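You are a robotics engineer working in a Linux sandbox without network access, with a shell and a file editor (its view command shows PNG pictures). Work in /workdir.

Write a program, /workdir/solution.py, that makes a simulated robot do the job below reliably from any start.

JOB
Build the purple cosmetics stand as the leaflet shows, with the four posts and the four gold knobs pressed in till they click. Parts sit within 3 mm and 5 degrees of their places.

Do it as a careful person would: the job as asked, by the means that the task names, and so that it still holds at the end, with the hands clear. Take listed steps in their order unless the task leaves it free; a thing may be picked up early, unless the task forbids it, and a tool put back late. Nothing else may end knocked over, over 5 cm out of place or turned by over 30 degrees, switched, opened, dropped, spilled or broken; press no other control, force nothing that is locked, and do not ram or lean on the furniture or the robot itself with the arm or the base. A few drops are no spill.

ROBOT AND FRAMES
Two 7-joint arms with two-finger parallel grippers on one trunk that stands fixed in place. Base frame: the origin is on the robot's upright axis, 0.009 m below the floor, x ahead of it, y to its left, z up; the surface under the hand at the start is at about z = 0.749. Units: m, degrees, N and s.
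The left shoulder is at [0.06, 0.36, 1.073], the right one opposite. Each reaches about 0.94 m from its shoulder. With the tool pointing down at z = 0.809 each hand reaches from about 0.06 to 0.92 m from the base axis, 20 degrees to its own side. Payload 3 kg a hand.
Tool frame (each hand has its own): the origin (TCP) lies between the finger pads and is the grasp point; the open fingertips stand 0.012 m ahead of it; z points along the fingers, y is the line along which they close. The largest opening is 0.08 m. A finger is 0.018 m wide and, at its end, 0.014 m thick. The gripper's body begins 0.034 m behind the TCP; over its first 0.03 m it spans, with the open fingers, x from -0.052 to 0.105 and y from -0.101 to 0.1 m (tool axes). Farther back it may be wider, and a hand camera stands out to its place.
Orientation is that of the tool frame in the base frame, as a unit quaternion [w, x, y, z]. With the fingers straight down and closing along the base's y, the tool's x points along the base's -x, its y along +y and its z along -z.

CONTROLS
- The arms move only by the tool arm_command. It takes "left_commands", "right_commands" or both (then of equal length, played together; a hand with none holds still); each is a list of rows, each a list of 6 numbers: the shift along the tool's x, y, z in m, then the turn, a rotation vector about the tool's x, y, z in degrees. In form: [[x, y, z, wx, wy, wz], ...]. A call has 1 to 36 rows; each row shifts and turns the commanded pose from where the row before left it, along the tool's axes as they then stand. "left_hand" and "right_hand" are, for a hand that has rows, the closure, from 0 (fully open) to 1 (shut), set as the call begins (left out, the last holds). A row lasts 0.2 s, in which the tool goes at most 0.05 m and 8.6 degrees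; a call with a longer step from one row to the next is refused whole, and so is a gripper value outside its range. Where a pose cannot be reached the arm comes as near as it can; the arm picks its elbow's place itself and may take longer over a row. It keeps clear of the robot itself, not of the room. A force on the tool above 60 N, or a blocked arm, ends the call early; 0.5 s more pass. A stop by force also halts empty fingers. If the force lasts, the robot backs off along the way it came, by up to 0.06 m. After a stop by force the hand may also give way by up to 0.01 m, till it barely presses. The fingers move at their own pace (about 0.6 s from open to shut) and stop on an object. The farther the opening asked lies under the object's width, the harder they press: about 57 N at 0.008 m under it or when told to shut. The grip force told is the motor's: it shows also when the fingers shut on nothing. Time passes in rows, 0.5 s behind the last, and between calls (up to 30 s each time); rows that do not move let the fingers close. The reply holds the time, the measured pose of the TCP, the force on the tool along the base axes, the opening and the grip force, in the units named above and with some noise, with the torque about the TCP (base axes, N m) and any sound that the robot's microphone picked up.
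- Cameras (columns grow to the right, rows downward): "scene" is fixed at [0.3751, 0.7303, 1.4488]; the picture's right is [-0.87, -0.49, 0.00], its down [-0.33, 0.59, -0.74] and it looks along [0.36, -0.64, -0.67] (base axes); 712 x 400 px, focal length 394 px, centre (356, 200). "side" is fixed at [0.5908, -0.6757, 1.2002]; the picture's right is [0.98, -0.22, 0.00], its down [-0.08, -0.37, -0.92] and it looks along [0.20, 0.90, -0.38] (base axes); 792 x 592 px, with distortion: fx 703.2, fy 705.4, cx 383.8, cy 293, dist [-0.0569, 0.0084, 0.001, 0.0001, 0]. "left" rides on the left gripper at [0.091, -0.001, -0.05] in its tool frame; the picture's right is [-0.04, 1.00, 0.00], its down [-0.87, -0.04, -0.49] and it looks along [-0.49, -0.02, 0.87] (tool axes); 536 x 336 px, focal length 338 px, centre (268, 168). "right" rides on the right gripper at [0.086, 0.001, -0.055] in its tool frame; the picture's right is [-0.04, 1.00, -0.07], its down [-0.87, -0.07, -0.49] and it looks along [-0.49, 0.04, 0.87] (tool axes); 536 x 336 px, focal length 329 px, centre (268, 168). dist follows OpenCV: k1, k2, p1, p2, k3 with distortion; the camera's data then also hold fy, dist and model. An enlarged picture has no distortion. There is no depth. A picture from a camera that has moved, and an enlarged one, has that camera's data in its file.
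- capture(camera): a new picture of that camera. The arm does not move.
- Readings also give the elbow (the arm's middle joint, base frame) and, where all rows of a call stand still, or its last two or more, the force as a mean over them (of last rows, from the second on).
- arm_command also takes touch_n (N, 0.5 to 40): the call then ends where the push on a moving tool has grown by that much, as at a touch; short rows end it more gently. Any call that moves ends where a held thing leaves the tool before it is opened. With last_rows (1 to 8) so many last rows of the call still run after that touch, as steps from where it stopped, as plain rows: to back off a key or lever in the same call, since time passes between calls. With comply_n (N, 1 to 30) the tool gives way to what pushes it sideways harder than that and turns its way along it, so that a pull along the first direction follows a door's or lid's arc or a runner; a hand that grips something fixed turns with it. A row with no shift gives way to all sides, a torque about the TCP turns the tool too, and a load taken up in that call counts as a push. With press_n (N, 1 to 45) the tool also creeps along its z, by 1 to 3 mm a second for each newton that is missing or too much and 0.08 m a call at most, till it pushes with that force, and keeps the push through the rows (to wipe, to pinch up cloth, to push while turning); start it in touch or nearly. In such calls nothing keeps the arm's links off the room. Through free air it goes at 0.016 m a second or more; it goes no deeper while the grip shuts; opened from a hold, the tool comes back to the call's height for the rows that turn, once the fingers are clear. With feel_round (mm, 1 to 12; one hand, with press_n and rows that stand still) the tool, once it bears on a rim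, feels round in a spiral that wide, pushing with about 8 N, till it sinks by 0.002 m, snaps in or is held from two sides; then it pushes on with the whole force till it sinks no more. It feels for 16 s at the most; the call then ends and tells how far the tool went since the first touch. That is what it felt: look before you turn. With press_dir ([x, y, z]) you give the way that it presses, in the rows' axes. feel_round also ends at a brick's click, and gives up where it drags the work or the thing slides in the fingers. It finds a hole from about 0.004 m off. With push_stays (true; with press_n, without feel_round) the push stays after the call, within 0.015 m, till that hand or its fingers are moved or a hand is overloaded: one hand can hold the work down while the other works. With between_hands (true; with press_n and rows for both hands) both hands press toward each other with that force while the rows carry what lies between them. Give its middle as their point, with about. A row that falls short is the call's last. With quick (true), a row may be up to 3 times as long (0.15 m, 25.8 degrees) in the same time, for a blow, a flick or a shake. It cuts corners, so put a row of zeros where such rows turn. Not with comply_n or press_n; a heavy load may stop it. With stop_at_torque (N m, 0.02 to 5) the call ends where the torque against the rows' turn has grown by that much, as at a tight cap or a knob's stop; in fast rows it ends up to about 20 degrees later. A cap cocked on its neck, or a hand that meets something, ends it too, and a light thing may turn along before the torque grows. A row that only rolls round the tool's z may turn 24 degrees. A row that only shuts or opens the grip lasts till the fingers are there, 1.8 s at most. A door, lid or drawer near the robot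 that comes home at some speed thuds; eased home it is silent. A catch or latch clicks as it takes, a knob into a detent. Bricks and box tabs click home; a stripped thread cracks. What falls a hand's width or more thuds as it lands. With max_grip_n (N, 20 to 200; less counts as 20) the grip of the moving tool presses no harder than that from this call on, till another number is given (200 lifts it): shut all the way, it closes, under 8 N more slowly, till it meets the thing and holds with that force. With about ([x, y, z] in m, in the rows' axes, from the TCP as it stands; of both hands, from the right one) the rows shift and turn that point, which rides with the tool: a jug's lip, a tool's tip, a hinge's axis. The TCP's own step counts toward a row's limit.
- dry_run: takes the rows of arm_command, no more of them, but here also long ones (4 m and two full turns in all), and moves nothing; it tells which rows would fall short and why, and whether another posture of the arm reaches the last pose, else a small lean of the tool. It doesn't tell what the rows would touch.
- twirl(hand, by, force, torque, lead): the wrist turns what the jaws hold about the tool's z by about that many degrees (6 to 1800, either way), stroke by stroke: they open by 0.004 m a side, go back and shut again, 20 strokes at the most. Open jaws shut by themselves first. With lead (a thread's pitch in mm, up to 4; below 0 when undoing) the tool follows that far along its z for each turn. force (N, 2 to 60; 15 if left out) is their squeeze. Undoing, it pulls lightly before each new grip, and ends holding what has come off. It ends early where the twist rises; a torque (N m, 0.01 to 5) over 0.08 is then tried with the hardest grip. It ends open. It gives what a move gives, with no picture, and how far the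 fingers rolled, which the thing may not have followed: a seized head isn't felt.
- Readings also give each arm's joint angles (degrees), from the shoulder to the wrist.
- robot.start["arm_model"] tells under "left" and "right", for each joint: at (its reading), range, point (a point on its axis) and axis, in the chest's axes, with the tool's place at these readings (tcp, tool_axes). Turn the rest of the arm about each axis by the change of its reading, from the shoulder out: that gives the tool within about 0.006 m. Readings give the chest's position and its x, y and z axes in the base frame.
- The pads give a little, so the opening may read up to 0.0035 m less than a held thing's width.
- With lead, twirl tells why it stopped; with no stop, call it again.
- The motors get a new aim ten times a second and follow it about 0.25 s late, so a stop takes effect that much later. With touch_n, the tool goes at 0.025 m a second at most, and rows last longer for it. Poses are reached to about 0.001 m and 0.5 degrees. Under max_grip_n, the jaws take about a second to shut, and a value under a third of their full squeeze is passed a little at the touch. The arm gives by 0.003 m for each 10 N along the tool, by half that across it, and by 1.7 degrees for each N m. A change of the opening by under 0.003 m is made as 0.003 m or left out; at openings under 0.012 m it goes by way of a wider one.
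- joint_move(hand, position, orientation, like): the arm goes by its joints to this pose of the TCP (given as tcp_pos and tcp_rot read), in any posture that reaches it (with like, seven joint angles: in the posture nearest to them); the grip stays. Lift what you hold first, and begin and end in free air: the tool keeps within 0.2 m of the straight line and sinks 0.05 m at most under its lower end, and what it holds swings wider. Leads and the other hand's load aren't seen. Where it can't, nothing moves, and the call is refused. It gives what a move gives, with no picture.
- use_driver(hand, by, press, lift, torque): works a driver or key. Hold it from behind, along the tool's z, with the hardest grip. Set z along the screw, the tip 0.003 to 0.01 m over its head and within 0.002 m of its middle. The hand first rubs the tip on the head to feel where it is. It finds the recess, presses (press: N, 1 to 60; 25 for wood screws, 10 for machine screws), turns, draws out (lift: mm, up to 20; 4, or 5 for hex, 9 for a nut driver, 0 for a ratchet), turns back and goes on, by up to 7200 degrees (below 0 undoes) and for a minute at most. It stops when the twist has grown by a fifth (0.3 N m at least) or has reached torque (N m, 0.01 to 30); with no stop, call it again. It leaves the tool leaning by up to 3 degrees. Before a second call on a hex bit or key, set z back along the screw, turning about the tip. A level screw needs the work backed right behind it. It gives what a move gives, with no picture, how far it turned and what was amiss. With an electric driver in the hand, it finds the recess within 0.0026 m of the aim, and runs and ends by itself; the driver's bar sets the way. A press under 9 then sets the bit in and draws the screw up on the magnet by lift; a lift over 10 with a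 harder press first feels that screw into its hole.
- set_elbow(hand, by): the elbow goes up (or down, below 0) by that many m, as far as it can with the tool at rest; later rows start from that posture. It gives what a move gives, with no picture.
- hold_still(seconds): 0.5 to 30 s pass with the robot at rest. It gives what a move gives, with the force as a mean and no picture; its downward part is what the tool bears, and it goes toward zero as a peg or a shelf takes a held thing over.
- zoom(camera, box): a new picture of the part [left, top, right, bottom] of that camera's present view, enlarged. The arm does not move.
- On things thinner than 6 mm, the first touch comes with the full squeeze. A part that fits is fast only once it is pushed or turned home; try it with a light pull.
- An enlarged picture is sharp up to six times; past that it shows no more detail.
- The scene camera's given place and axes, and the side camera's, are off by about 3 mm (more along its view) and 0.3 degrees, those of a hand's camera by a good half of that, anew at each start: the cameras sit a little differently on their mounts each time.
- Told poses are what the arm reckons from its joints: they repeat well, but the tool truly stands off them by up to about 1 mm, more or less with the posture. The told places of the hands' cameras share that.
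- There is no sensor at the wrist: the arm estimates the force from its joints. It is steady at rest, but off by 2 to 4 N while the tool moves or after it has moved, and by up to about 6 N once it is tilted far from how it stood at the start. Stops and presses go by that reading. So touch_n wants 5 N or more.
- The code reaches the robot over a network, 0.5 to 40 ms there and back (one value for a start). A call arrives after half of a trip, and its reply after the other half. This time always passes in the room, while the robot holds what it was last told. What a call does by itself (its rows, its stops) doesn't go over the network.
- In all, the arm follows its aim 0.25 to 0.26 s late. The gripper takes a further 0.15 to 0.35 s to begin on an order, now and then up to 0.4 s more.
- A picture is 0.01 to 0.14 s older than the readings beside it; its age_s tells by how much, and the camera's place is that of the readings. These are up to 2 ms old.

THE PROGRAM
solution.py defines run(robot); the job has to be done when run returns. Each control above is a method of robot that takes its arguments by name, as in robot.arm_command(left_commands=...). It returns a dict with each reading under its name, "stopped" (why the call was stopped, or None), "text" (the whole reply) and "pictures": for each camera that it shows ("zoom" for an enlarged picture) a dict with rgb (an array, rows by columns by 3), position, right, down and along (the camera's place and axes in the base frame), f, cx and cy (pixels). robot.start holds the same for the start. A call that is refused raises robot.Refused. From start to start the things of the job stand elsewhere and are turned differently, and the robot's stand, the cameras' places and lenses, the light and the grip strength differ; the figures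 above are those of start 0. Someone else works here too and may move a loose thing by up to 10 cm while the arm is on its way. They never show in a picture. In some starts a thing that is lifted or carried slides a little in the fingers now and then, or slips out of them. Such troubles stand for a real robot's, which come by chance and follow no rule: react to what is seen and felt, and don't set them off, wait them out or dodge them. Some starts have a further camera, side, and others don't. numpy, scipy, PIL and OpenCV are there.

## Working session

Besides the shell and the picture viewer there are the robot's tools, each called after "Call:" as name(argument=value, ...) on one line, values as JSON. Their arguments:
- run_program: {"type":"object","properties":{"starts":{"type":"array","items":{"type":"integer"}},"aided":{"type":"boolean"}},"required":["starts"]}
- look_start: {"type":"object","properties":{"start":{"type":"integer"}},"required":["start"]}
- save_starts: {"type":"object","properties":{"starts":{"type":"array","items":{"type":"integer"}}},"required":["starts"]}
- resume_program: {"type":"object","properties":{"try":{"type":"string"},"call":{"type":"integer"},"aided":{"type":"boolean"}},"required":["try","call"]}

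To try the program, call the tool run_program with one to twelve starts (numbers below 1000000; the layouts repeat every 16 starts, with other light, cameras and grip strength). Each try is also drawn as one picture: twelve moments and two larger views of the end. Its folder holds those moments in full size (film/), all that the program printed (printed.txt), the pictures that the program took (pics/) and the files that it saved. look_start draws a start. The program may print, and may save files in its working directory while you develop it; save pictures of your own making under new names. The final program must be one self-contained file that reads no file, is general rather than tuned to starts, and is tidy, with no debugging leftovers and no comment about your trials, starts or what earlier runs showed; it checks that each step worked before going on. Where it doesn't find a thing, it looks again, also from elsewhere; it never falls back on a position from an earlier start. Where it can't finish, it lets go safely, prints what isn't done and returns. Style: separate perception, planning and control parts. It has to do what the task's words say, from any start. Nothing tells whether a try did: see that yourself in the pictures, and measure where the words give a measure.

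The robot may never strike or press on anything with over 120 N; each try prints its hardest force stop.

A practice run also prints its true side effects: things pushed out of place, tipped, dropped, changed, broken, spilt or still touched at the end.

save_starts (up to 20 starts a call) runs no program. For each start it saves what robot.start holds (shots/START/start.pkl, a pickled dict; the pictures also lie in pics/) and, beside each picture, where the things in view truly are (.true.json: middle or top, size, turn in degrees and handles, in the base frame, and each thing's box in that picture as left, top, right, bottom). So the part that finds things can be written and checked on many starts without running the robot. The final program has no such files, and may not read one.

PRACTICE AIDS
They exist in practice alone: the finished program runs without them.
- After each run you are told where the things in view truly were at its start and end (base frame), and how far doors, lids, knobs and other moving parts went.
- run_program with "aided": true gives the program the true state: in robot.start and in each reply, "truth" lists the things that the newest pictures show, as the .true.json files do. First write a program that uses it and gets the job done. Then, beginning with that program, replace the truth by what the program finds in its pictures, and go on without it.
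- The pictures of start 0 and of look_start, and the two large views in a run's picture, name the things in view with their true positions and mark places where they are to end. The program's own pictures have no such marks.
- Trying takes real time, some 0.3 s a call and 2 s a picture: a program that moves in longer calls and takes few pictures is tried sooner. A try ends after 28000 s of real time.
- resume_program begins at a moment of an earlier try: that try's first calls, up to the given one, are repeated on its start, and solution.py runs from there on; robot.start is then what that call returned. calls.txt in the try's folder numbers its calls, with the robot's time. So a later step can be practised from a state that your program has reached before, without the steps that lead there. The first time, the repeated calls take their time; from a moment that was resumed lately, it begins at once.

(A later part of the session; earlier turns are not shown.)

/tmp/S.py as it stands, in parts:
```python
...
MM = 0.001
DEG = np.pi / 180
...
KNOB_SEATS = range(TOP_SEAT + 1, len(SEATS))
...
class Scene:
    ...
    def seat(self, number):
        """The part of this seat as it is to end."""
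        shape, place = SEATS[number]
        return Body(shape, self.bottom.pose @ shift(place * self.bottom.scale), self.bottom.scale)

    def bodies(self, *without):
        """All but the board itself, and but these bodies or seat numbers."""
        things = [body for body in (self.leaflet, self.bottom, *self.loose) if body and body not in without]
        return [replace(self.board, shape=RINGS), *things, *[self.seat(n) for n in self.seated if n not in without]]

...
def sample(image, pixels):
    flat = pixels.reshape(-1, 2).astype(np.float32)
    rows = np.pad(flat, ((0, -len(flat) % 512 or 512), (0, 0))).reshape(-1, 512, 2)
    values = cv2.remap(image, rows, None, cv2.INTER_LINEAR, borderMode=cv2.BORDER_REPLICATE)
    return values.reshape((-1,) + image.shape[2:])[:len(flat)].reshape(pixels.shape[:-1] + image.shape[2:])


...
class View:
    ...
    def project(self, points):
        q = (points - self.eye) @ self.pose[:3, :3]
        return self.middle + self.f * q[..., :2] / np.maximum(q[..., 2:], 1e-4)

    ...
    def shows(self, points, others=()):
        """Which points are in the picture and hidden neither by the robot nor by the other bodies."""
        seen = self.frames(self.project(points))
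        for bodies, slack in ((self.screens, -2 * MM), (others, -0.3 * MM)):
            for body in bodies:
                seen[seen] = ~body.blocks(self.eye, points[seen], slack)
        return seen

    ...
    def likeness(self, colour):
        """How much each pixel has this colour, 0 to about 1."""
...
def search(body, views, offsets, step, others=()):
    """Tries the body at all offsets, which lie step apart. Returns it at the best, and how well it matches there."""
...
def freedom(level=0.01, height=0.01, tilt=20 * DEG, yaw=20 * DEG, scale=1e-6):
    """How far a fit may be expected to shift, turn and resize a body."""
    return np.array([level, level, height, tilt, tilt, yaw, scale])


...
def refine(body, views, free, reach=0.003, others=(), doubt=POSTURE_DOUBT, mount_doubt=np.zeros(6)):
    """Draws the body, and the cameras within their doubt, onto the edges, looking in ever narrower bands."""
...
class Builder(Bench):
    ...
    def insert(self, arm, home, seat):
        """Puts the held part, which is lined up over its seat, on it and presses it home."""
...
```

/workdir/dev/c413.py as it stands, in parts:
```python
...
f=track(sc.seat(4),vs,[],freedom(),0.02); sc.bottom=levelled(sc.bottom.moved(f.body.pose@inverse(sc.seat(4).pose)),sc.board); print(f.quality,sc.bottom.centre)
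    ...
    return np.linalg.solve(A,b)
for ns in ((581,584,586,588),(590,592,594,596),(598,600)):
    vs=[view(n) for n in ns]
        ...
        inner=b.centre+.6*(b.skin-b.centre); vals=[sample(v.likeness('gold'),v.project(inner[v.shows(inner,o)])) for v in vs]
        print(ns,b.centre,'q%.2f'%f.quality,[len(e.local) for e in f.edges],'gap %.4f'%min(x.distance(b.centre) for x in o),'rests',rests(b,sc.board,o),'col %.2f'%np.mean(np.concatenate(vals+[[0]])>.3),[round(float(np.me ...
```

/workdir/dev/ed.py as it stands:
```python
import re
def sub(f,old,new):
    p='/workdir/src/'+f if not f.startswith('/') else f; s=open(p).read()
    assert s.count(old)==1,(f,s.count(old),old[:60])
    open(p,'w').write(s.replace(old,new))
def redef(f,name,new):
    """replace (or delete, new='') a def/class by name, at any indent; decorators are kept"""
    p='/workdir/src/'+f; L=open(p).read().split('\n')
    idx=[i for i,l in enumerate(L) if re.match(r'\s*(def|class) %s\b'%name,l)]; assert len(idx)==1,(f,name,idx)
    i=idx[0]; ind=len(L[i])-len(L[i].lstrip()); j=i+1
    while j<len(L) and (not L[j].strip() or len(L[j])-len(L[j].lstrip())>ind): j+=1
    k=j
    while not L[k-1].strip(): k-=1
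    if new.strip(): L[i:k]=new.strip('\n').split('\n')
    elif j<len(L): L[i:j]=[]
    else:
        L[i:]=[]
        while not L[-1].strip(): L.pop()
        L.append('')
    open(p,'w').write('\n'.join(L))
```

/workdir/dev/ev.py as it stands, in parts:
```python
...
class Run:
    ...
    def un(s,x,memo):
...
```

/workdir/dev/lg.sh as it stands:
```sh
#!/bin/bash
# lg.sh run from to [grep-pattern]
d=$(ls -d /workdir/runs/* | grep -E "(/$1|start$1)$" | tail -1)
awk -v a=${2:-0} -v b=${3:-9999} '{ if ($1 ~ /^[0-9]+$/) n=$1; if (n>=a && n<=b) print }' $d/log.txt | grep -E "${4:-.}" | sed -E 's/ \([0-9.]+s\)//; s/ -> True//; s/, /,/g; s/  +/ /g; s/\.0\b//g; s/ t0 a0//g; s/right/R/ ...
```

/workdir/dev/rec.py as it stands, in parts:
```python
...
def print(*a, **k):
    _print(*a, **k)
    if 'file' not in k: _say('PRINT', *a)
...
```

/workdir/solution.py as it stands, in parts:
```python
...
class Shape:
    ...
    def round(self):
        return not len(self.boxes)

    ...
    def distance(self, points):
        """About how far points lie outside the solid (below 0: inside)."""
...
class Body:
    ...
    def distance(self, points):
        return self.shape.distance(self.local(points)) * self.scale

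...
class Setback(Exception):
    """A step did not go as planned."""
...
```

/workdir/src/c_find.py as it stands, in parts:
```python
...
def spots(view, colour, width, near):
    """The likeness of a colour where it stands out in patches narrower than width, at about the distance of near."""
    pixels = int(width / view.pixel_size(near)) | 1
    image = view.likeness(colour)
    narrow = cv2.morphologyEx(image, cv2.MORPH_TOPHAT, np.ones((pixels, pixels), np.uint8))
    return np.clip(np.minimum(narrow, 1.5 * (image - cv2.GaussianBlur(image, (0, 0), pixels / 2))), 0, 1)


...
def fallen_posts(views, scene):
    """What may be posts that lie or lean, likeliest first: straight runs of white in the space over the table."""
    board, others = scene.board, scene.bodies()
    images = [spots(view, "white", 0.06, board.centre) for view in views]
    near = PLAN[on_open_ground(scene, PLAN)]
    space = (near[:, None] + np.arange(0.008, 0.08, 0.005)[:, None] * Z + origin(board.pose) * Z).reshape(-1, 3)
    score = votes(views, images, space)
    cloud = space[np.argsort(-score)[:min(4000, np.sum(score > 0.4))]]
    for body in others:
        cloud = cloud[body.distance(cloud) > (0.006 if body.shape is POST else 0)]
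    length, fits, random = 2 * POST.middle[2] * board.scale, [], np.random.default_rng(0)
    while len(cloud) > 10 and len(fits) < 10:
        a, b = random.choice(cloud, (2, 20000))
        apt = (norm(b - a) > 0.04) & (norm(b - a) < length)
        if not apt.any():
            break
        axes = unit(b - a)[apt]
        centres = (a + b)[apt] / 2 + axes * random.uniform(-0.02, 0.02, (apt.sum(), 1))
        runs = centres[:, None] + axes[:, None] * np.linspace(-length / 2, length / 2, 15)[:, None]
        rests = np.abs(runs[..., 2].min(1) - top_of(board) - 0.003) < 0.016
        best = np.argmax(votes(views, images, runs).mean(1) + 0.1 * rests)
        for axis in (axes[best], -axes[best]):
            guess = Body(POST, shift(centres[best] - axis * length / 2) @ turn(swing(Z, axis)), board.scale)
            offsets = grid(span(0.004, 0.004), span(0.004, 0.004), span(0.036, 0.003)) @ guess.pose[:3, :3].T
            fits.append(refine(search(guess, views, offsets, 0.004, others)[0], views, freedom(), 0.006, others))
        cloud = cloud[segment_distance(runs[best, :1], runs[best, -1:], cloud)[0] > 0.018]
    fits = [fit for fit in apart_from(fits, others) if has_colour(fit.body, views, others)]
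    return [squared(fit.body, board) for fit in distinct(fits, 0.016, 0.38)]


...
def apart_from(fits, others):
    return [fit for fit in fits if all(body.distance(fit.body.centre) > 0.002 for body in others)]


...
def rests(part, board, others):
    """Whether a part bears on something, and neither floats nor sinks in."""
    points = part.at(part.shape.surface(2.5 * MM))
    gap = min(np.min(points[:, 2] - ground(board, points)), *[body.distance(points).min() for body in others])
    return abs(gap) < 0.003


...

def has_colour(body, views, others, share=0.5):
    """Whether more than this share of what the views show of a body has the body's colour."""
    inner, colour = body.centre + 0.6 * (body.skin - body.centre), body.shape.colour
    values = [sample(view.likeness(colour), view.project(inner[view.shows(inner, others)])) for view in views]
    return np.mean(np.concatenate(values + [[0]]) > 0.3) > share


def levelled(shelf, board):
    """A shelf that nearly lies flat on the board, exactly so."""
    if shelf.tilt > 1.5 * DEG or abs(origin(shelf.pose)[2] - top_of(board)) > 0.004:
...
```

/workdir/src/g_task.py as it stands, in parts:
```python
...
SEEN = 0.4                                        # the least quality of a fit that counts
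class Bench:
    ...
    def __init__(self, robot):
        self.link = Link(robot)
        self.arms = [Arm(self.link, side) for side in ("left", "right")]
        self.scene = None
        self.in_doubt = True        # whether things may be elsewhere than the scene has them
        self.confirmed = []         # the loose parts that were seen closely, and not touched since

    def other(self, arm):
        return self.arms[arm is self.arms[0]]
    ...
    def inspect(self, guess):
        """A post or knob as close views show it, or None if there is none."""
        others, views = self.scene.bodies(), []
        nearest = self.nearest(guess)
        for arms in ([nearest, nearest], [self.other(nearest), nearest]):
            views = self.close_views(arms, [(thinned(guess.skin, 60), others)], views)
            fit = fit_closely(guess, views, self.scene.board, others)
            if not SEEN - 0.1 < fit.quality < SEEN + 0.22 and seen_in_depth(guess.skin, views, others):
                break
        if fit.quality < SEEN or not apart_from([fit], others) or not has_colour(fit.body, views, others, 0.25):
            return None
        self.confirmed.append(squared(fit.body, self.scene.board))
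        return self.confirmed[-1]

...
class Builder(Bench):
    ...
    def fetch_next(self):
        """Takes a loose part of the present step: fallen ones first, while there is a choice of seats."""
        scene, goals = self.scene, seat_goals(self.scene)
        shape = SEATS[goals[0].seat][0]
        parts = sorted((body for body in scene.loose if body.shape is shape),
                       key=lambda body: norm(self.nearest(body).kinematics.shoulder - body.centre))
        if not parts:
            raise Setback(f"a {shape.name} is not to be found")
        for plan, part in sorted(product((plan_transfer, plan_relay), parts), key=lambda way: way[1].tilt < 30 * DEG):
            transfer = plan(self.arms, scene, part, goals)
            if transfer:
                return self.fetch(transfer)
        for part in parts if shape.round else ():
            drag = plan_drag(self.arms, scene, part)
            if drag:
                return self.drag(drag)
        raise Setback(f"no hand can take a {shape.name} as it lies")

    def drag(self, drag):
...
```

```bash
cd /workdir/dev; cat /tmp/a.txt /tmp/b.txt | awk '$9<0.8 && $9>0.46' | sort -k9 -n | head -30; python - <<'E'
from ed import *
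redef('c_find.py','has_colour','''
def has_colour(body, views, others, share=0.5):
    """Whether more than this share of what the views show of a body has its colour. Gold has to stand out, too."""
    inner, colour, values = body.centre + 0.6 * (body.skin - body.centre), body.shape.colour, [0]
    for view in views:
        image = spots(view, colour, 0.04, body.centre) if colour == "gold" else view.likeness(colour)
        values.extend(sample(image, view.project(inner[view.shows(inner, others)])))
    return np.mean(np.array(values) > 0.3) > share
''')
sub('/workdir/dev/c413.py',"((581,584,586,588),(590,592,594,596),(598,600))","((590,592,594,596),(644,646,648,650))")
sub('/workdir/dev/c413.py',"'rests',rests(b,sc.board,o)","'has',has_colour(b,vs,o,.25),has_colour(b,vs,o,.05)")
E
python c413.py
cat > /tmp/t3.py <<'E'
import sys; sys.path.insert(0,'/workdir/dev')
from ev import *
import re
def hc(b,vs,o,share=.5):
    inner=b.centre+.6*(b.skin-b.centre); px=[v.project(inner[v.shows(inner,o)]) for v in vs]; c=b.shape.colour
    return [np.mean(np.concatenate([sample(f(v),p) for v,p in zip(vs,px)]+[[0]])>.3) for f in (lambda v:v.likeness(c),lambda v:spots(v,c,.04,b.centre))]
runs=[d for d in sorted(glob.glob('/workdir/runs/0*')) if os.path.exists(d+'/events.pkl') and int(d[14:17])>=44][::-1][int(sys.argv[1])::2]
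for d in runs:
    r=Run(os.path.basename(d)); ev=[i for i,e in enumerate(r.events) if e[0]=='likely_knobs' and 4 in e[1][1][4]][-1:]
    for i in ev:
        vs,sc=r[i]; out=[]
        for s in KNOB_SEATS:
            o=sc.bodies(s); part,_=search(sc.seat(s),vs,np.arange(0,.014,.002)[:,None]*Z,.002,o); f=refine(part,vs,freedom(level=MM,tilt=2*DEG),.003,o)
            out.append('%s q%.2f %.2f/%.2f'%('ON' if s in sc.seated else '--',f.quality,*hc(f.body,vs,o)))
        print(d[14:],' | '.join(out),flush=True)
E
(OMP_NUM_THREADS=1 timeout 400 python /tmp/t3.py 0 > /tmp/a.txt 2>&1 & OMP_NUM_THREADS=1 timeout 400 python /tmp/t3.py 1 > /tmp/b.txt 2>&1; wait); cat /tmp/a.txt /tmp/b.txt | head -50
```

```text
054_start8002 137 knob q 0.79 t 179.8 0.51 0.49
052_start8012 229 knob q 0.77 t 89.5 0.56 0.51
052_start8014 313 knob q 0.75 t 151.5 0.52 0.52
054_start8002 269 knob q 0.48 t 143.4 0.59 0.59
054_start8002 270 knob q 0.78 t 89.8 0.73 0.59
052_start8014 87 knob q 0.72 t 151.1 0.69 0.60
052_start8014 257 knob q 0.79 t 150.6 0.68 0.62
054_start8002 258 knob q 0.45 t 154.6 0.63 0.62
045_start6411 127 knob q 0.46 t 153.8 0.65 0.63
052_start8012 189 knob q 0.72 t 89.5 0.65 0.63
052_start8012 145 knob q 0.76 t 89.6 0.65 0.64
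052_start8012 174 knob q 0.73 t 89.6 0.64 0.64
054_start8002 180 knob q 0.83 t 115.8 0.64 0.64
054_start8002 247 knob q 0.46 t 159.5 0.69 0.64
052_start8012 62 knob q 0.76 t 89.5 0.67 0.65
054_start8002 237 knob q 0.77 t 89.7 0.65 0.65
054_start8002 86 knob q 0.51 t 118.1 0.65 0.65
055_start8005 120 knob q 0.44 t 150.8 0.69 0.65
052_start8012 130 knob q 0.75 t 89.6 0.67 0.66
052_start8012 159 knob q 0.71 t 89.7 0.68 0.68
052_start8014 179 knob q 0.70 t 150.8 0.79 0.69
054_start8002 107 knob q 0.52 t 157.9 0.71 0.69
054_start8002 248 knob q 0.77 t 89.7 0.76 0.70
054_start8005 127 knob q 0.46 t 148.1 0.73 0.70
054_start8005 182 knob q 0.49 t 151.7 0.80 0.70
056_start9612 11 knob q 0.79 t 0.1 0.70 0.70
052_start8012 61 knob q 0.42 t 152.7 0.71 0.71
052_start8014 347 knob q 0.75 t 0.2 0.71 0.71
054_start8002 191 knob q 0.78 t 115.9 0.72 0.71
054_start8002 259 knob q 0.81 t 116.0 0.80 0.71
0.5594247113866468 [ 0.7432 -0.1002  0.7704]
(0.18661718755960466, 0.23162630289793013)
(590, 592, 594, 596) [ 0.903  -0.1339  0.7549] q0.19 [166, 143, 199, 115] gap 0.0380 has True True col 0.94 [0.58, 0.55, 0.59, 0.47]
(590, 592, 594, 596) [ 0.9008 -0.1352  0.7575] q0.28 [168, 147, 200, 124] gap 0.0409 has True True col 0.96 [0.58, 0.54, 0.6, 0.46]
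(590, 592, 594, 596) [ 0.9039 -0.1258  0.7521] q0.34 [119, 137, 199, 161] gap 0.0368 has True True col 0.98 [0.57, 0.54, 0.56, 0.48]
(590, 592, 594, 596) [ 0.9009 -0.1351  0.7573] q0.28 [168, 147, 200, 124] gap 0.0407 has True True col 0.96 [0.58, 0.54, 0.6, 0.46]
(644, 646, 648, 650) [ 0.9027 -0.1452  0.7549] q0.38 [242, 193, 170, 167] gap 0.0379 has True True col 0.99 [0.56, 0.6, 0.61, 0.55]
(644, 646, 648, 650) [ 0.9059 -0.1435  0.7485] q0.36 [201, 191, 200, 149] gap 0.0335 has True True col 0.99 [0.57, 0.6, 0.61, 0.54]
(644, 646, 648, 650) [ 0.9027 -0.1441  0.754 ] q0.36 [217, 193, 177, 167] gap 0.0377 has True True col 0.99 [0.56, 0.6, 0.61, 0.54]
(644, 646, 648, 650) [ 0.9063 -0.1437  0.7478] q0.36 [204, 191, 200, 151] gap 0.0331 has True True col 0.99 [0.57, 0.59, 0.61, 0.54]
059_start12807 ON q0.54 0.93/0.93 | ON q0.55 0.96/0.96 | -- q0.29 0.00/0.00 | ON q0.50 0.97/0.97
058_start11204 -- q0.26 0.00/0.00 | -- q0.27 0.00/0.00 | -- q0.27 0.00/0.00 | -- q0.23 0.00/0.00
056_start9618 ON q0.47 0.99/0.97 | -- q0.23 0.00/0.00 | -- q0.29 0.00/0.00 | ON q0.58 0.97/0.95
056_start9612 ON q0.59 0.81/0.81 | ON q0.56 0.96/0.96 | -- q0.30 0.00/0.00 | ON q0.55 0.93/0.93
056_start9608 -- q0.25 0.00/0.00 | -- q0.29 0.15/0.09 | -- q0.25 0.10/0.03 | -- q0.22 0.20/0.16
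055_start8005 ON q0.55 0.98/0.97 | ON q0.53 0.99/0.99 | ON q0.49 0.99/0.99 | -- q0.22 0.00/0.00
054_start8005 ON q0.59 0.99/0.98 | ON q0.53 0.99/0.99 | ON q0.49 0.99/0.99 | -- q0.27 0.10/0.10
053_start8014 -- q0.26 0.07/0.06 | ON q0.52 0.89/0.88 | ON q0.54 0.94/0.93 | ON q0.51 0.87/0.86
053_start8007 ON q0.60 0.97/0.96 | ON q0.58 0.99/0.99 | -- q0.26 0.06/0.00 | ON q0.60 0.96/0.93
052_start8014 -- q0.25 0.00/0.00 | ON q0.58 0.91/0.91 | ON q0.54 0.90/0.90 | -- q0.24 0.00/0.00
052_start8005 ON q0.54 0.96/0.96 | ON q0.45 0.94/0.93 | ON q0.50 0.95/0.95 | -- q0.19 0.00/0.00
051_start8004 ON q0.54 0.96/0.94 | -- q0.23 0.00/0.00 | -- q0.28 0.00/0.00 | -- q0.23 0.14/0.14
049_start6411 ON q0.44 0.86/0.83 | -- q0.18 0.00/0.00 | ON q0.43 0.84/0.83 | ON q0.44 0.89/0.88
045_start6411 ON q0.53 0.93/0.93 | ON q0.48 0.92/0.90 | ON q0.49 0.91/0.91 | -- q0.20 0.00/0.00
045_start6401 ON q0.55 0.99/0.99 | ON q0.45 0.99/0.99 | -- q0.23 0.00/0.00 | ON q0.55 0.99/0.99
044_start4815 -- q0.28 0.00/0.00 | -- q0.24 0.00/0.00 | ON q0.57 0.96/0.96 | -- q0.29 0.00/0.00
044_start4813 ON q0.61 0.98/0.97 | -- q0.27 0.13/0.12 | -- q0.33 0.00/0.00 | -- q0.24 0.00/0.00
059_start12814 -- q0.27 0.00/0.00 | ON q0.47 0.97/0.97 | ON q0.58 0.99/0.99 | -- q0.29 0.00/0.00
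059_start12804 -- q0.31 0.00/0.00 | -- q0.24 0.00/0.00 | -- q0.27 0.00/0.00 | -- q0.31 0.00/0.00
056_start9619 ON q0.50 0.98/0.98 | ON q0.47 0.95/0.94 | ON q0.49 0.96/0.93 | -- q0.23 0.00/0.00
056_start9617 -- q0.35 0.10/0.08 | ON q0.45 0.98/0.90 | -- q0.21 0.10/0.09 | -- q0.27 0.00/0.00
056_start9613 -- q0.27 0.00/0.00 | -- q0.33 0.05/0.05 | -- q0.21 0.00/0.00 | -- q0.21 0.00/0.00
055_start8006 ON q0.62 0.99/0.99 | ON q0.59 0.99/0.98 | -- q0.24 0.00/0.00 | ON q0.58 0.99/0.99
054_start8014 -- q0.24 0.00/0.00 | ON q0.57 0.91/0.91 | ON q0.58 0.95/0.93 | ON q0.49 0.98/0.97
054_start8002 ON q0.55 0.80/0.63 | ON q0.51 0.87/0.85 | -- q0.24 0.00/0.00 | ON q0.56 0.83/0.81
053_start8012 ON q0.56 0.95/0.92 | ON q0.57 0.93/0.93 | -- q0.24 0.00/0.00 | ON q0.55 0.99/0.99
053_start8005 ON q0.54 0.99/0.99 | ON q0.48 0.99/0.99 | ON q0.50 0.99/0.97 | -- q0.29 0.00/0.00
052_start8012 ON q0.54 0.93/0.92 | ON q0.59 0.87/0.84 | -- q0.27 0.00/0.00 | ON q0.58 0.99/0.98
051_start8013 ON q0.52 0.99/0.99 | -- q0.23 0.00/0.00 | -- q0.26 0.00/0.00 | -- q0.22 0.00/0.00
051_start8001 -- q0.26 0.00/0.00 | ON q0.50 0.99/0.99 | -- q0.25 0.00/0.00 | -- q0.30 0.00/0.00
050_start6411 ON q0.46 0.90/0.89 | ON q0.21 0.01/0.00 | ON q0.48 0.96/0.96 | -- q0.27 0.00/0.00
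045_start6404 -- q0.31 0.01/0.01 | -- q0.29 0.00/0.00 | -- q0.24 0.00/0.00 | -- q0.24 0.00/0.00
```

```bash
cd /workdir && cp bak/src_ctx11/c_find.py src/ && cat src/*.py | diff - solution.py && cp solution.py bak/solution_final_060.py && cd dev && python - <<'E'
from ed import *
sub('g_task.py','''        if fit.quality < SEEN or not apart_from([fit], others) or not has_colour(fit.body, views, others, 0.25):
''','''        in_free_space = apart_from([fit], [self.scene.board, *others])
        if fit.quality < SEEN or not in_free_space or not has_colour(fit.body, views, others, 0.25):
''')
sub('g_task.py','''        raise Setback(f"no hand can take a {shape.name} as it lies")
''','''        self.confirmed = []
        raise Setback(f"no hand can take a {shape.name} as it lies")
''')
E
cat > /tmp/t2.py <<'E'
import sys; sys.path.insert(0,'/workdir/dev')
from ev import *
import re
rows=[]
for d in [d for d in sorted(glob.glob('/workdir/runs/0*')) if os.path.exists(d+'/events.pkl') and int(d[14:17])>=35]:
    r=Run(os.path.basename(d))
    for l in open(d+'/log.txt'):
        m=re.search(r'#(\d+) fit_closely .*Fit\(q([\d.]+) .*\] (post|knob)@\[([^\]]*)\] t([\d.]+) a([-\d.]+)',l)
        if m and float(m[2])>=.4:
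            board=r.un(r.events[int(m[1])][1][2],{}); rows.append((round(float(board.distance(np.array(eval(m[4]))*MM))*1000,1),d[14:],m[3],m[2]))
print(len(rows),sorted(rows)[:8])
E
python /tmp/t2.py; sed -i "s/'has',has_colour(b,vs,o,.25),has_colour(b,vs,o,.05)/'free',bool(apart_from([f],[sc.board,*o]))/" c413.py; python c413.py | cut -c1-130; cd ..; cat src/*.py > solution.py; python dev/lint.py x; diff solution.py bak/solution_final_060.py; cp src/*.py bak/src_ctx11/
```

```text
810 [(-4.3, '041_start3209', 'knob', '0.70'), (-3.6, '054_start8014', 'knob', '0.77'), (-2.8, '052_start8014', 'knob', '0.72'), (3.0, '042_start3209', 'knob', '0.62'), (3.6, '042_start3209', 'knob', '0.58'), (8.9, '036_start1610', 'post', '0.86'), (9.4, '044_start4811', 'post', '0.84'), (9.9, '059_start12804', 'knob', '0.81')]
0.5594247113866468 [ 0.7432 -0.1002  0.7704]
(0.18661718755960466, 0.23162630289793013)
(590, 592, 594, 596) [ 0.903  -0.1339  0.7549] q0.19 [166, 143, 199, 115] gap 0.0380 free False col 0.94 [0.58, 0.55, 0.59, 0.47]
(590, 592, 594, 596) [ 0.9008 -0.1352  0.7575] q0.28 [168, 147, 200, 124] gap 0.0409 free True col 0.96 [0.58, 0.54, 0.6, 0.46]
(590, 592, 594, 596) [ 0.9039 -0.1258  0.7521] q0.34 [119, 137, 199, 161] gap 0.0368 free False col 0.98 [0.57, 0.54, 0.56, 0.48]
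(590, 592, 594, 596) [ 0.9009 -0.1351  0.7573] q0.28 [168, 147, 200, 124] gap 0.0407 free True col 0.96 [0.58, 0.54, 0.6, 0.46]
(644, 646, 648, 650) [ 0.9027 -0.1452  0.7549] q0.38 [242, 193, 170, 167] gap 0.0379 free False col 0.99 [0.56, 0.6, 0.61, 0.55]
(644, 646, 648, 650) [ 0.9059 -0.1435  0.7485] q0.36 [201, 191, 200, 149] gap 0.0335 free False col 0.99 [0.57, 0.6, 0.61, 0.54]
(644, 646, 648, 650) [ 0.9027 -0.1441  0.754 ] q0.36 [217, 193, 177, 167] gap 0.0377 free False col 0.99 [0.56, 0.6, 0.61, 0.54]
(644, 646, 648, 650) [ 0.9063 -0.1437  0.7478] q0.36 [204, 191, 200, 151] gap 0.0331 free False col 0.99 [0.57, 0.59, 0.61, 0.54]
long []
2064,2065c2064
<         in_free_space = apart_from([fit], [self.scene.board, *others])
<         if fit.quality < SEEN or not in_free_space or not has_colour(fit.body, views, others, 0.25):
---
>         if fit.quality < SEEN or not apart_from([fit], others) or not has_colour(fit.body, views, others, 0.25):
2324d2322
<         self.confirmed = []
```

```bash
cd /workdir && W=170 dev/lg.sh 041_start3209 0 2000 'inspect|fit_closely|PRINT' | grep -B2 -A3 'q0.70' | head -24
```

```text
 287 1624 #89 fit_closely knob@[631.4,-146.2,904.2] t0 a-16.2 board@[724,-66.1,751.8] t0 a-92.3 -> Fit(q0.78 n[192,201,277,262] knob@[628.4,-149.1,902.1] t89.4 a-175.4)
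 309 1684.4 inspect knob@[819.4,-220,754.4] t0 a112.2
 313 1724.2 #99 fit_closely knob@[819.4,-220,754.4] t0 a112.2 board@[724.7,-66,751.8] t0 a-92.4 -> Fit(q0.70 n[54,81] knob@[809.1,-230.4,754.8] t128.8 a22.6)
 313 1724.2 inspect knob@[668.1,-139,904.1] t0 a10.7
 317 1737.8 #100 fit_closely knob@[668.1,-139,904.1] t0 a10.7 board@[724.7,-66,751.8] t0 a-92.4 -> Fit(q0.78 n[260,194] knob@[665.1,-141.4,902] t89.8 a-175.1)
 339 1790.2 inspect knob@[703.1,-133,903.6] t0 a75.8
```

Call:
run_program(starts=[16000,16002,16003,16004,16005,16007,16009,16011,16012,16013,16014,16017])

```text
start 16000: the program ran to its end; ended at 1265 s after 662 calls; force stops 0; side effects: none; picture: runs/061_start16000/film.png
truly, at the start (base frame, m): bottom shelf middle [0.747, 0.086, 0.778], turned 98.0 degrees; top shelf middle [0.662, 0.363, 0.776], turned 146.0 degrees; stand post middle [0.767, -0.038, 0.833], turned 163.0 degrees; stand post middle [0.843, -0.051, 0.833], turned 30.0 degrees; stand post middle [0.784, -0.104, 0.833], turned -14.0 degrees; stand post middle [0.856, -0.09, 0.833], turned 120.0 degrees; post knob middle [0.775, -0.161, 0.774], turned 152.0 degrees; post knob middle [0.898, -0.189, 0.76], turned -170.0 degrees; post knob middle [0.604, 0.098, 0.774], turned -69.0 degrees; post knob middle [0.663, -0.014, 0.774], turned 154.0 degrees; stand board middle [0.748, 0.092, 0.761], turned -83.0 degrees
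truly, at the end (base frame, m): bottom shelf middle [0.667, 0.086, 0.778], turned 98.0 degrees; top shelf middle [0.667, 0.086, 0.895], turned -82.0 degrees; stand post middle [0.602, 0.168, 0.849], turned -173.0 degrees; stand post middle [0.709, 0.182, 0.849], turned 28.0 degrees; stand post middle [0.626, -0.011, 0.849], turned -5.0 degrees; stand post middle [0.732, 0.003, 0.849], turned 151.0 degrees; post knob middle [0.732, 0.003, 0.922], turned 139.0 degrees; post knob middle [0.709, 0.182, 0.922], turned 118.0 degrees; post knob middle [0.626, -0.011, 0.922], turned -66.0 degrees; post knob middle [0.602, 0.168, 0.922], turned -148.0 degrees
The stand is built.

start 16002: the program ran to its end; ended at 850 s after 481 calls; force stops 0; side effects: none; picture: runs/061_start16002/film.png
truly, at the start (base frame, m): bottom shelf middle [0.76, -0.05, 0.765], turned -8.0 degrees; top shelf middle [0.757, 0.195, 0.765], turned 51.0 degrees; stand post middle [0.757, -0.204, 0.82], turned 166.0 degrees; stand post middle [0.809, -0.189, 0.82], turned -76.0 degrees; stand post middle [0.731, -0.276, 0.82], turned 26.0 degrees; stand post middle [0.82, -0.245, 0.82], turned 165.0 degrees; post knob middle [0.624, -0.166, 0.762], turned 52.0 degrees; post knob middle [0.621, -0.219, 0.762], turned 42.0 degrees; post knob middle [0.6, -0.019, 0.749], turned 93.0 degrees; post knob middle [0.629, -0.318, 0.749], turned -35.0 degrees; perfume box middle [0.738, -0.686, 0.777], turned -166.0 degrees
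truly, at the end (base frame, m): bottom shelf middle [0.763, -0.049, 0.765], turned -8.0 degrees; top shelf middle [0.763, -0.049, 0.88], turned -8.0 degrees; stand post middle [0.669, -0.089, 0.835], turned 171.0 degrees; stand post middle [0.844, -0.113, 0.835], turned -115.0 degrees; stand post middle [0.683, 0.015, 0.835], turned 46.0 degrees; stand post middle [0.858, -0.009, 0.835], turned 131.0 degrees; post knob middle [0.844, -0.113, 0.907], turned -31.0 degrees; post knob middle [0.669, -0.089, 0.907], turned 27.0 degrees; post knob middle [0.858, -0.009, 0.907], turned 88.0 degrees; post knob middle [0.683, 0.015, 0.907], turned -3.0 degrees
The stand is built.

start 16003: the program ran to its end; ended at 1014 s after 490 calls; force stops 0; side effects: none; picture: runs/061_start16003/film.png
truly, at the start (base frame, m): bottom shelf middle [0.625, 0.167, 0.771], turned 23.0 degrees; top shelf middle [0.722, 0.376, 0.771], turned -177.0 degrees; stand post middle [0.723, -0.046, 0.831], turned 177.0 degrees; stand post middle [0.819, -0.059, 0.831], turned -32.0 degrees; stand post middle [0.757, -0.115, 0.831], turned 63.0 degrees; stand post middle [0.824, -0.09, 0.831], turned -61.0 degrees; post knob middle [0.588, 0.038, 0.767], turned 98.0 degrees; post knob middle [0.845, -0.244, 0.753], turned -137.0 degrees; post knob middle [0.662, 0.016, 0.767], turned -91.0 degrees; post knob middle [0.689, -0.259, 0.753], turned -152.0 degrees; stand board middle [0.734, 0.12, 0.754], turned -84.0 degrees
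truly, at the end (base frame, m): bottom shelf middle [0.659, 0.099, 0.771], turned 104.0 degrees; top shelf middle [0.66, 0.099, 0.897], turned -76.0 degrees; stand post middle [0.627, -0.008, 0.847], turned -170.0 degrees; stand post middle [0.692, 0.207, 0.847], turned -35.0 degrees; stand post middle [0.58, 0.179, 0.847], turned 82.0 degrees; stand post middle [0.739, 0.019, 0.847], turned -50.0 degrees; post knob middle [0.627, -0.008, 0.926], turned 60.0 degrees; post knob middle [0.692, 0.207, 0.926], turned -78.0 degrees; post knob middle [0.739, 0.019, 0.926], turned -108.0 degrees; post knob middle [0.58, 0.179, 0.926], turned -116.0 degrees
The stand is built.

start 16004: the program ran to its end; ended at 985 s after 518 calls; force stops 0; side effects: none; picture: runs/061_start16004/film.png
truly, at the start (base frame, m): bottom shelf middle [0.631, 0.05, 0.776], turned -160.0 degrees; top shelf middle [0.706, 0.328, 0.776], turned 98.0 degrees; stand post middle [0.735, -0.073, 0.831], turned 63.0 degrees; stand post middle [0.831, -0.07, 0.831], turned 91.0 degrees; stand post middle [0.743, -0.132, 0.831], turned 139.0 degrees; stand post middle [0.822, -0.157, 0.831], turned -78.0 degrees; post knob middle [0.515, 0.179, 0.758], turned -88.0 degrees; post knob middle [0.673, -0.235, 0.759], turned -33.0 degrees; post knob middle [0.871, -0.255, 0.759], turned -111.0 degrees; post knob middle [0.641, -0.171, 0.772], turned -163.0 degrees; stand board middle [0.743, 0.074, 0.76], turned -85.0 degrees; perfume box middle [0.82, -0.518, 0.767], turned -114.0 degrees
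truly, at the end (base frame, m): bottom shelf middle [0.671, 0.062, 0.776], turned 99.0 degrees; top shelf middle [0.672, 0.062, 0.891], turned 99.0 degrees; stand post middle [0.633, -0.034, 0.846], turned 65.0 degrees; stand post middle [0.709, 0.158, 0.846], turned 108.0 degrees; stand post middle [0.605, 0.141, 0.846], turned 162.0 degrees; stand post middle [0.738, -0.017, 0.846], turned -60.0 degrees; post knob middle [0.605, 0.141, 0.918], turned -151.0 degrees; post knob middle [0.738, -0.017, 0.918], turned -24.0 degrees; post knob middle [0.709, 0.158, 0.918], turned -79.0 degrees; post knob middle [0.633, -0.034, 0.918], turned -146.0 degrees
The stand is built.

start 16005: the program ran to its end; ended at 667 s after 377 calls; force stops 0; side effects: none; picture: runs/061_start16005/film.png
truly, at the start (base frame, m): bottom shelf middle [0.748, -0.117, 0.776], turned 83.0 degrees; top shelf middle [0.789, 0.087, 0.776], turned -179.0 degrees; stand post middle [0.752, -0.263, 0.836], turned 80.0 degrees; stand post middle [0.809, -0.285, 0.836], turned -77.0 degrees; stand post middle [0.739, -0.357, 0.836], turned 9.0 degrees; stand post middle [0.824, -0.366, 0.836], turned -34.0 degrees; post knob middle [0.661, -0.268, 0.772], turned 49.0 degrees; post knob middle [0.784, -0.372, 0.772], turned 135.0 degrees; post knob middle [0.703, -0.291, 0.772], turned -45.0 degrees; post knob middle [0.595, -0.3, 0.772], turned -165.0 degrees; stand board middle [0.769, -0.099, 0.759], turned -96.0 degrees; perfume box middle [0.741, -0.674, 0.764], turned -129.0 degrees
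truly, at the end (base frame, m): bottom shelf middle [0.747, -0.116, 0.776], turned 83.0 degrees; top shelf middle [0.747, -0.116, 0.902], turned -96.0 degrees; stand post middle [0.701, -0.013, 0.853], turned 133.0 degrees; stand post middle [0.793, -0.219, 0.853], turned -74.0 degrees; stand post middle [0.679, -0.206, 0.853], turned 27.0 degrees; stand post middle [0.815, -0.026, 0.853], turned -56.0 degrees; post knob middle [0.793, -0.219, 0.932], turned -2.0 degrees; post knob middle [0.815, -0.026, 0.932], turned 84.0 degrees; post knob middle [0.701, -0.013, 0.932], turned -51.0 degrees; post knob middle [0.678, -0.206, 0.932], turned -142.0 degrees
The stand is built.

start 16007: the program ran to its end; ended at 715 s after 400 calls; force stops 0; side effects: none; picture: runs/061_start16007/film.png
truly, at the start (base frame, m): bottom shelf middle [0.707, -0.26, 0.771], turned -30.0 degrees; top shelf middle [0.792, -0.035, 0.771], turned 146.0 degrees; stand post middle [0.669, -0.411, 0.829], turned 144.0 degrees; stand post middle [0.742, -0.388, 0.829], turned -13.0 degrees; stand post middle [0.667, -0.452, 0.829], turned 175.0 degrees; stand post middle [0.726, -0.459, 0.829], turned 116.0 degrees; post knob middle [0.577, -0.166, 0.767], turned -112.0 degrees; post knob middle [0.554, -0.538, 0.753], turned -12.0 degrees; post knob middle [0.663, -0.58, 0.753], turned 180.0 degrees; post knob middle [0.627, -0.482, 0.767], turned 27.0 degrees
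truly, at the end (base frame, m): bottom shelf middle [0.709, -0.26, 0.771], turned -30.0 degrees; top shelf middle [0.709, -0.261, 0.894], turned 150.0 degrees; stand post middle [0.763, -0.356, 0.846], turned 138.0 degrees; stand post middle [0.6, -0.262, 0.846], turned 26.0 degrees; stand post middle [0.656, -0.165, 0.846], turned -161.0 degrees; stand post middle [0.819, -0.259, 0.846], turned 131.0 degrees; post knob middle [0.656, -0.165, 0.922], turned -172.0 degrees; post knob middle [0.6, -0.262, 0.922], turned 41.0 degrees; post knob middle [0.819, -0.259, 0.922], turned -150.0 degrees; post knob middle [0.763, -0.356, 0.922], turned 42.0 degrees
The stand is built.

start 16009: the program ran to its end; ended at 836 s after 455 calls; force stops 0; side effects: none; picture: runs/061_start16009/film.png
truly, at the start (base frame, m): bottom shelf middle [0.621, -0.102, 0.775], turned -4.0 degrees; top shelf middle [0.662, 0.211, 0.775], turned 143.0 degrees; stand post middle [0.692, -0.24, 0.836], turned 58.0 degrees; stand post middle [0.8, -0.235, 0.836], turned -25.0 degrees; stand post middle [0.695, -0.32, 0.836], turned -125.0 degrees; stand post middle [0.797, -0.308, 0.836], turned -89.0 degrees; post knob middle [0.632, -0.343, 0.771], turned 78.0 degrees; post knob middle [0.547, -0.216, 0.771], turned -129.0 degrees; post knob middle [0.586, -0.25, 0.771], turned 50.0 degrees; post knob middle [0.824, -0.326, 0.771], turned 162.0 degrees; stand board middle [0.724, -0.065, 0.758], turned -92.0 degrees
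truly, at the end (base frame, m): bottom shelf middle [0.675, -0.082, 0.775], turned -4.0 degrees; top shelf middle [0.675, -0.082, 0.902], turned 176.0 degrees; stand post middle [0.768, -0.148, 0.852], turned 71.0 degrees; stand post middle [0.776, -0.032, 0.852], turned -25.0 degrees; stand post middle [0.582, -0.017, 0.852], turned -91.0 degrees; stand post middle [0.573, -0.133, 0.852], turned -74.0 degrees; post knob middle [0.582, -0.017, 0.932], turned 59.0 degrees; post knob middle [0.768, -0.148, 0.932], turned 180.0 degrees; post knob middle [0.776, -0.032, 0.932], turned -29.0 degrees; post knob middle [0.573, -0.133, 0.932], turned -105.0 degrees
The stand is built.

start 16011: the program ran to its end; ended at 842 s after 454 calls; force stops 0; side effects: none; picture: runs/061_start16011/film.png
truly, at the start (base frame, m): bottom shelf middle [0.784, -0.051, 0.761], turned -135.0 degrees; top shelf middle [0.753, 0.211, 0.761], turned 47.0 degrees; stand post middle [0.759, -0.187, 0.817], turned 77.0 degrees; stand post middle [0.859, -0.195, 0.817], turned -126.0 degrees; stand post middle [0.761, -0.277, 0.817], turned 60.0 degrees; stand post middle [0.854, -0.264, 0.817], turned -64.0 degrees; post knob middle [0.611, -0.233, 0.757], turned -154.0 degrees; post knob middle [0.891, -0.267, 0.757], turned -71.0 degrees; post knob middle [0.628, -0.068, 0.757], turned 153.0 degrees; post knob middle [0.707, -0.352, 0.744], turned 87.0 degrees; stand board middle [0.771, -0.054, 0.745], turned -93.0 degrees
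truly, at the end (base frame, m): bottom shelf middle [0.708, -0.051, 0.761], turned 93.0 degrees; top shelf middle [0.709, -0.051, 0.879], turned 93.0 degrees; stand post middle [0.768, -0.139, 0.833], turned 78.0 degrees; stand post middle [0.66, -0.145, 0.833], turned -46.0 degrees; stand post middle [0.649, 0.036, 0.833], turned 90.0 degrees; stand post middle [0.757, 0.043, 0.833], turned -45.0 degrees; post knob middle [0.768, -0.139, 0.907], turned 150.0 degrees; post knob middle [0.757, 0.043, 0.907], turned -37.0 degrees; post knob middle [0.649, 0.036, 0.907], turned -158.0 degrees; post knob middle [0.66, -0.145, 0.907], turned 98.0 degrees
Setback: the knob does not look seated.
The stand is built.

start 16012: the program ran to its end; ended at 682 s after 381 calls; force stops 0; side effects: none; picture: runs/061_start16012/film.png
truly, at the start (base frame, m): bottom shelf middle [0.681, -0.157, 0.779], turned -106.0 degrees; top shelf middle [0.749, 0.047, 0.779], turned -4.0 degrees; stand post middle [0.715, -0.365, 0.839], turned -140.0 degrees; stand post middle [0.796, -0.348, 0.839], turned -83.0 degrees; stand post middle [0.706, -0.409, 0.839], turned 83.0 degrees; stand post middle [0.8, -0.399, 0.839], turned 36.0 degrees; post knob middle [0.563, -0.269, 0.775], turned 41.0 degrees; post knob middle [0.843, -0.446, 0.775], turned -111.0 degrees; post knob middle [0.62, -0.376, 0.775], turned -65.0 degrees; post knob middle [0.528, -0.473, 0.761], turned 133.0 degrees; stand board middle [0.733, -0.175, 0.762], turned -97.0 degrees
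truly, at the end (base frame, m): bottom shelf middle [0.682, -0.157, 0.779], turned -106.0 degrees; top shelf middle [0.682, -0.157, 0.905], turned 74.0 degrees; stand post middle [0.71, -0.266, 0.855], turned -136.0 degrees; stand post middle [0.763, -0.081, 0.855], turned -80.0 degrees; stand post middle [0.653, -0.049, 0.855], turned 120.0 degrees; stand post middle [0.6, -0.234, 0.855], turned 48.0 degrees; post knob middle [0.763, -0.081, 0.933], turned 49.0 degrees; post knob middle [0.71, -0.266, 0.933], turned -67.0 degrees; post knob middle [0.653, -0.049, 0.933], turned -95.0 degrees; post knob middle [0.6, -0.234, 0.933], turned 162.0 degrees; perfume box middle [0.671, -0.747, 0.768], turned -144.0 degrees
The stand is built.

start 16013: the program ran to its end; ended at 844 s after 472 calls; force stops 0; side effects: none; picture: runs/061_start16013/film.png
truly, at the start (base frame, m): bottom shelf middle [0.744, -0.098, 0.771], turned -29.0 degrees; top shelf middle [0.737, 0.168, 0.771], turned -136.0 degrees; stand post middle [0.734, -0.251, 0.831], turned -8.0 degrees; stand post middle [0.835, -0.26, 0.831], turned -114.0 degrees; stand post middle [0.754, -0.307, 0.831], turned 52.0 degrees; stand post middle [0.836, -0.305, 0.831], turned -108.0 degrees; post knob middle [0.624, -0.383, 0.753], turned 133.0 degrees; post knob middle [0.708, -0.377, 0.753], turned -172.0 degrees; post knob middle [0.647, -0.29, 0.767], turned 174.0 degrees; post knob middle [0.584, -0.149, 0.767], turned 28.0 degrees; stand board middle [0.748, -0.071, 0.754], turned -89.0 degrees
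truly, at the end (base frame, m): bottom shelf middle [0.745, -0.098, 0.771], turned -29.0 degrees; top shelf middle [0.746, -0.098, 0.896], turned -29.0 degrees; stand post middle [0.633, -0.102, 0.847], turned 11.0 degrees; stand post middle [0.858, -0.095, 0.847], turned -63.0 degrees; stand post middle [0.689, -0.001, 0.847], turned 76.0 degrees; stand post middle [0.802, -0.195, 0.847], turned -101.0 degrees; post knob middle [0.802, -0.195, 0.925], turned 96.0 degrees; post knob middle [0.858, -0.095, 0.925], turned -94.0 degrees; post knob middle [0.689, -0.001, 0.925], turned 122.0 degrees; post knob middle [0.633, -0.102, 0.925], turned -68.0 degrees
Setback: the post slipped out of the right hand.
The stand is built.

start 16014: the program ran to its end; ended at 790 s after 425 calls; force stops 0; side effects: none; picture: runs/061_start16014/film.png
truly, at the start (base frame, m): bottom shelf middle [0.685, -0.033, 0.776], turned -175.0 degrees; top shelf middle [0.654, 0.169, 0.776], turned -48.0 degrees; stand post middle [0.753, -0.262, 0.834], turned 21.0 degrees; stand post middle [0.827, -0.224, 0.834], turned 131.0 degrees; stand post middle [0.729, -0.329, 0.834], turned 76.0 degrees; stand post middle [0.795, -0.308, 0.834], turned 20.0 degrees; post knob middle [0.71, -0.398, 0.758], turned -174.0 degrees; post knob middle [0.664, -0.392, 0.758], turned 34.0 degrees; post knob middle [0.574, -0.315, 0.772], turned -111.0 degrees; post knob middle [0.607, -0.21, 0.772], turned 108.0 degrees
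truly, at the end (base frame, m): bottom shelf middle [0.714, -0.082, 0.776], turned 114.0 degrees; top shelf middle [0.714, -0.082, 0.898], turned 114.0 degrees; stand post middle [0.702, -0.191, 0.85], turned 28.0 degrees; stand post middle [0.804, -0.144, 0.85], turned 140.0 degrees; stand post middle [0.625, -0.02, 0.85], turned 111.0 degrees; stand post middle [0.726, 0.026, 0.85], turned 36.0 degrees; post knob middle [0.804, -0.144, 0.926], turned 151.0 degrees; post knob middle [0.702, -0.191, 0.926], turned 60.0 degrees; post knob middle [0.625, -0.02, 0.926], turned -64.0 degrees; post knob middle [0.726, 0.026, 0.926], turned 43.0 degrees; perfume box middle [0.695, -0.664, 0.764], turned -101.0 degrees
The stand is built.

start 16017: the program ran to its end; ended at 1250 s after 562 calls; force stops 0; side effects: none; picture: runs/061_start16017/film.png
truly, at the start (base frame, m): bottom shelf middle [0.727, 0.003, 0.781], turned 174.0 degrees; top shelf middle [0.737, 0.257, 0.781], turned -153.0 degrees; stand post middle [0.787, -0.109, 0.84], turned -15.0 degrees; stand post middle [0.83, -0.108, 0.84], turned 179.0 degrees; stand post middle [0.791, -0.18, 0.84], turned -59.0 degrees; stand post middle [0.861, -0.192, 0.84], turned -56.0 degrees; post knob middle [0.603, 0.113, 0.777], turned 137.0 degrees; post knob middle [0.924, -0.26, 0.761], turned 3.0 degrees; post knob middle [0.763, -0.291, 0.761], turned -69.0 degrees; post knob middle [0.625, -0.213, 0.777], turned -77.0 degrees; stand board middle [0.756, 0.034, 0.763], turned -84.0 degrees
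truly, at the end (base frame, m): bottom shelf middle [0.726, 0.006, 0.781], turned 174.0 degrees; top shelf middle [0.726, 0.006, 0.906], turned 174.0 degrees; stand post middle [0.636, 0.074, 0.857], turned 28.0 degrees; stand post middle [0.816, -0.061, 0.857], turned -173.0 degrees; stand post middle [0.624, -0.041, 0.857], turned -46.0 degrees; stand post middle [0.828, 0.054, 0.857], turned -87.0 degrees; post knob middle [0.624, -0.041, 0.935], turned 145.0 degrees; post knob middle [0.828, 0.054, 0.935], turned 51.0 degrees; post knob middle [0.816, -0.061, 0.935], turned -91.0 degrees; post knob middle [0.636, 0.074, 0.935], turned -129.0 degrees
Setback: the knob is not where it was.
The stand is built.
```

View /workdir/runs/061_start16013/film.png

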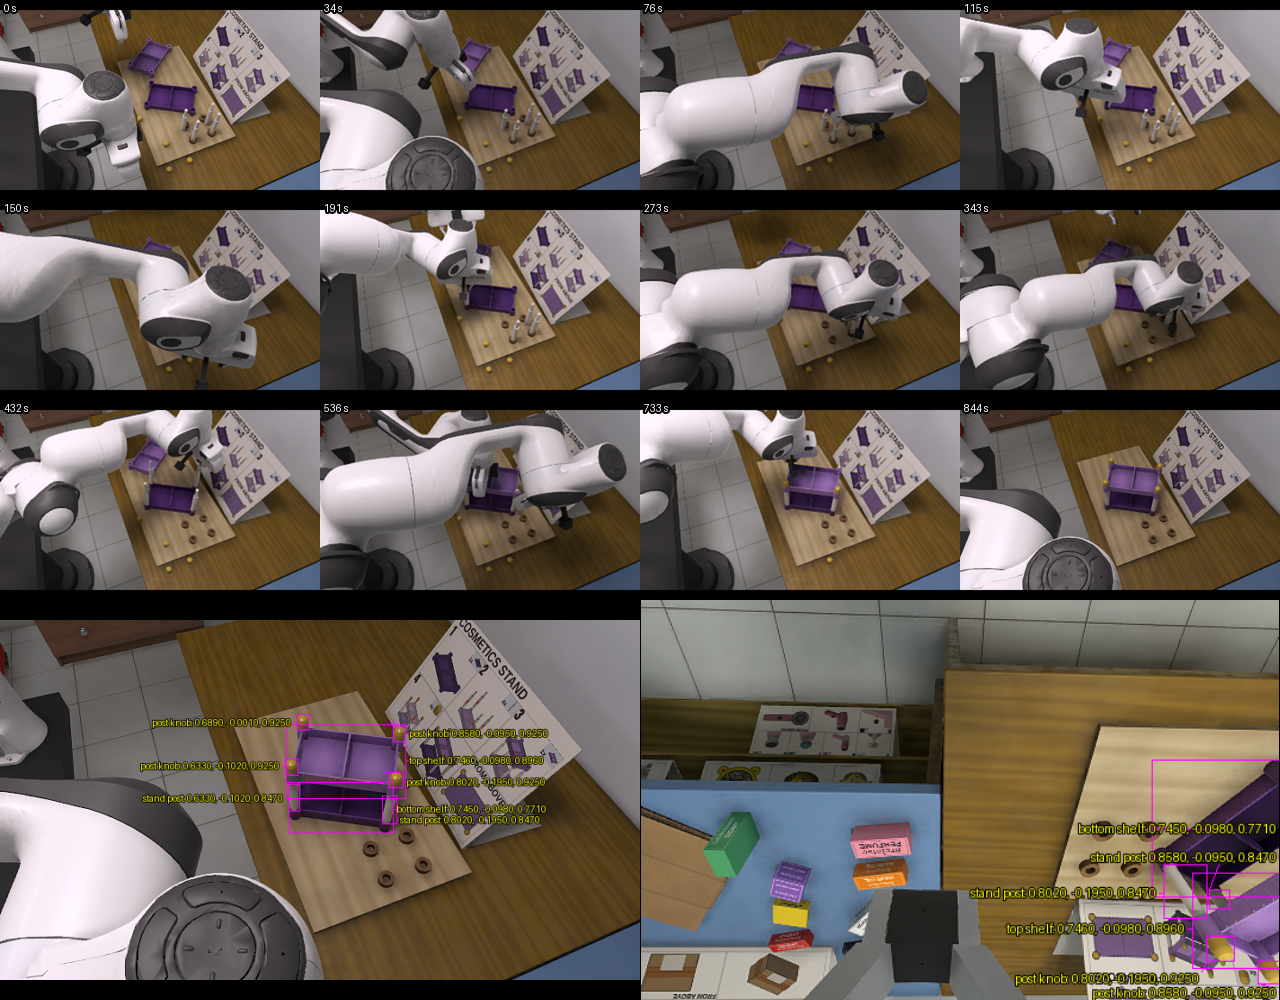

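```bash
cd /workdir && cmp solution.py runs/061_start16017/solution.py && echo "identical to tested"; grep -cE "pickle|open\(|imwrite|truth" solution.py; wc -l solution.py
```

```text
identical to tested
0
2437 solution.py
```

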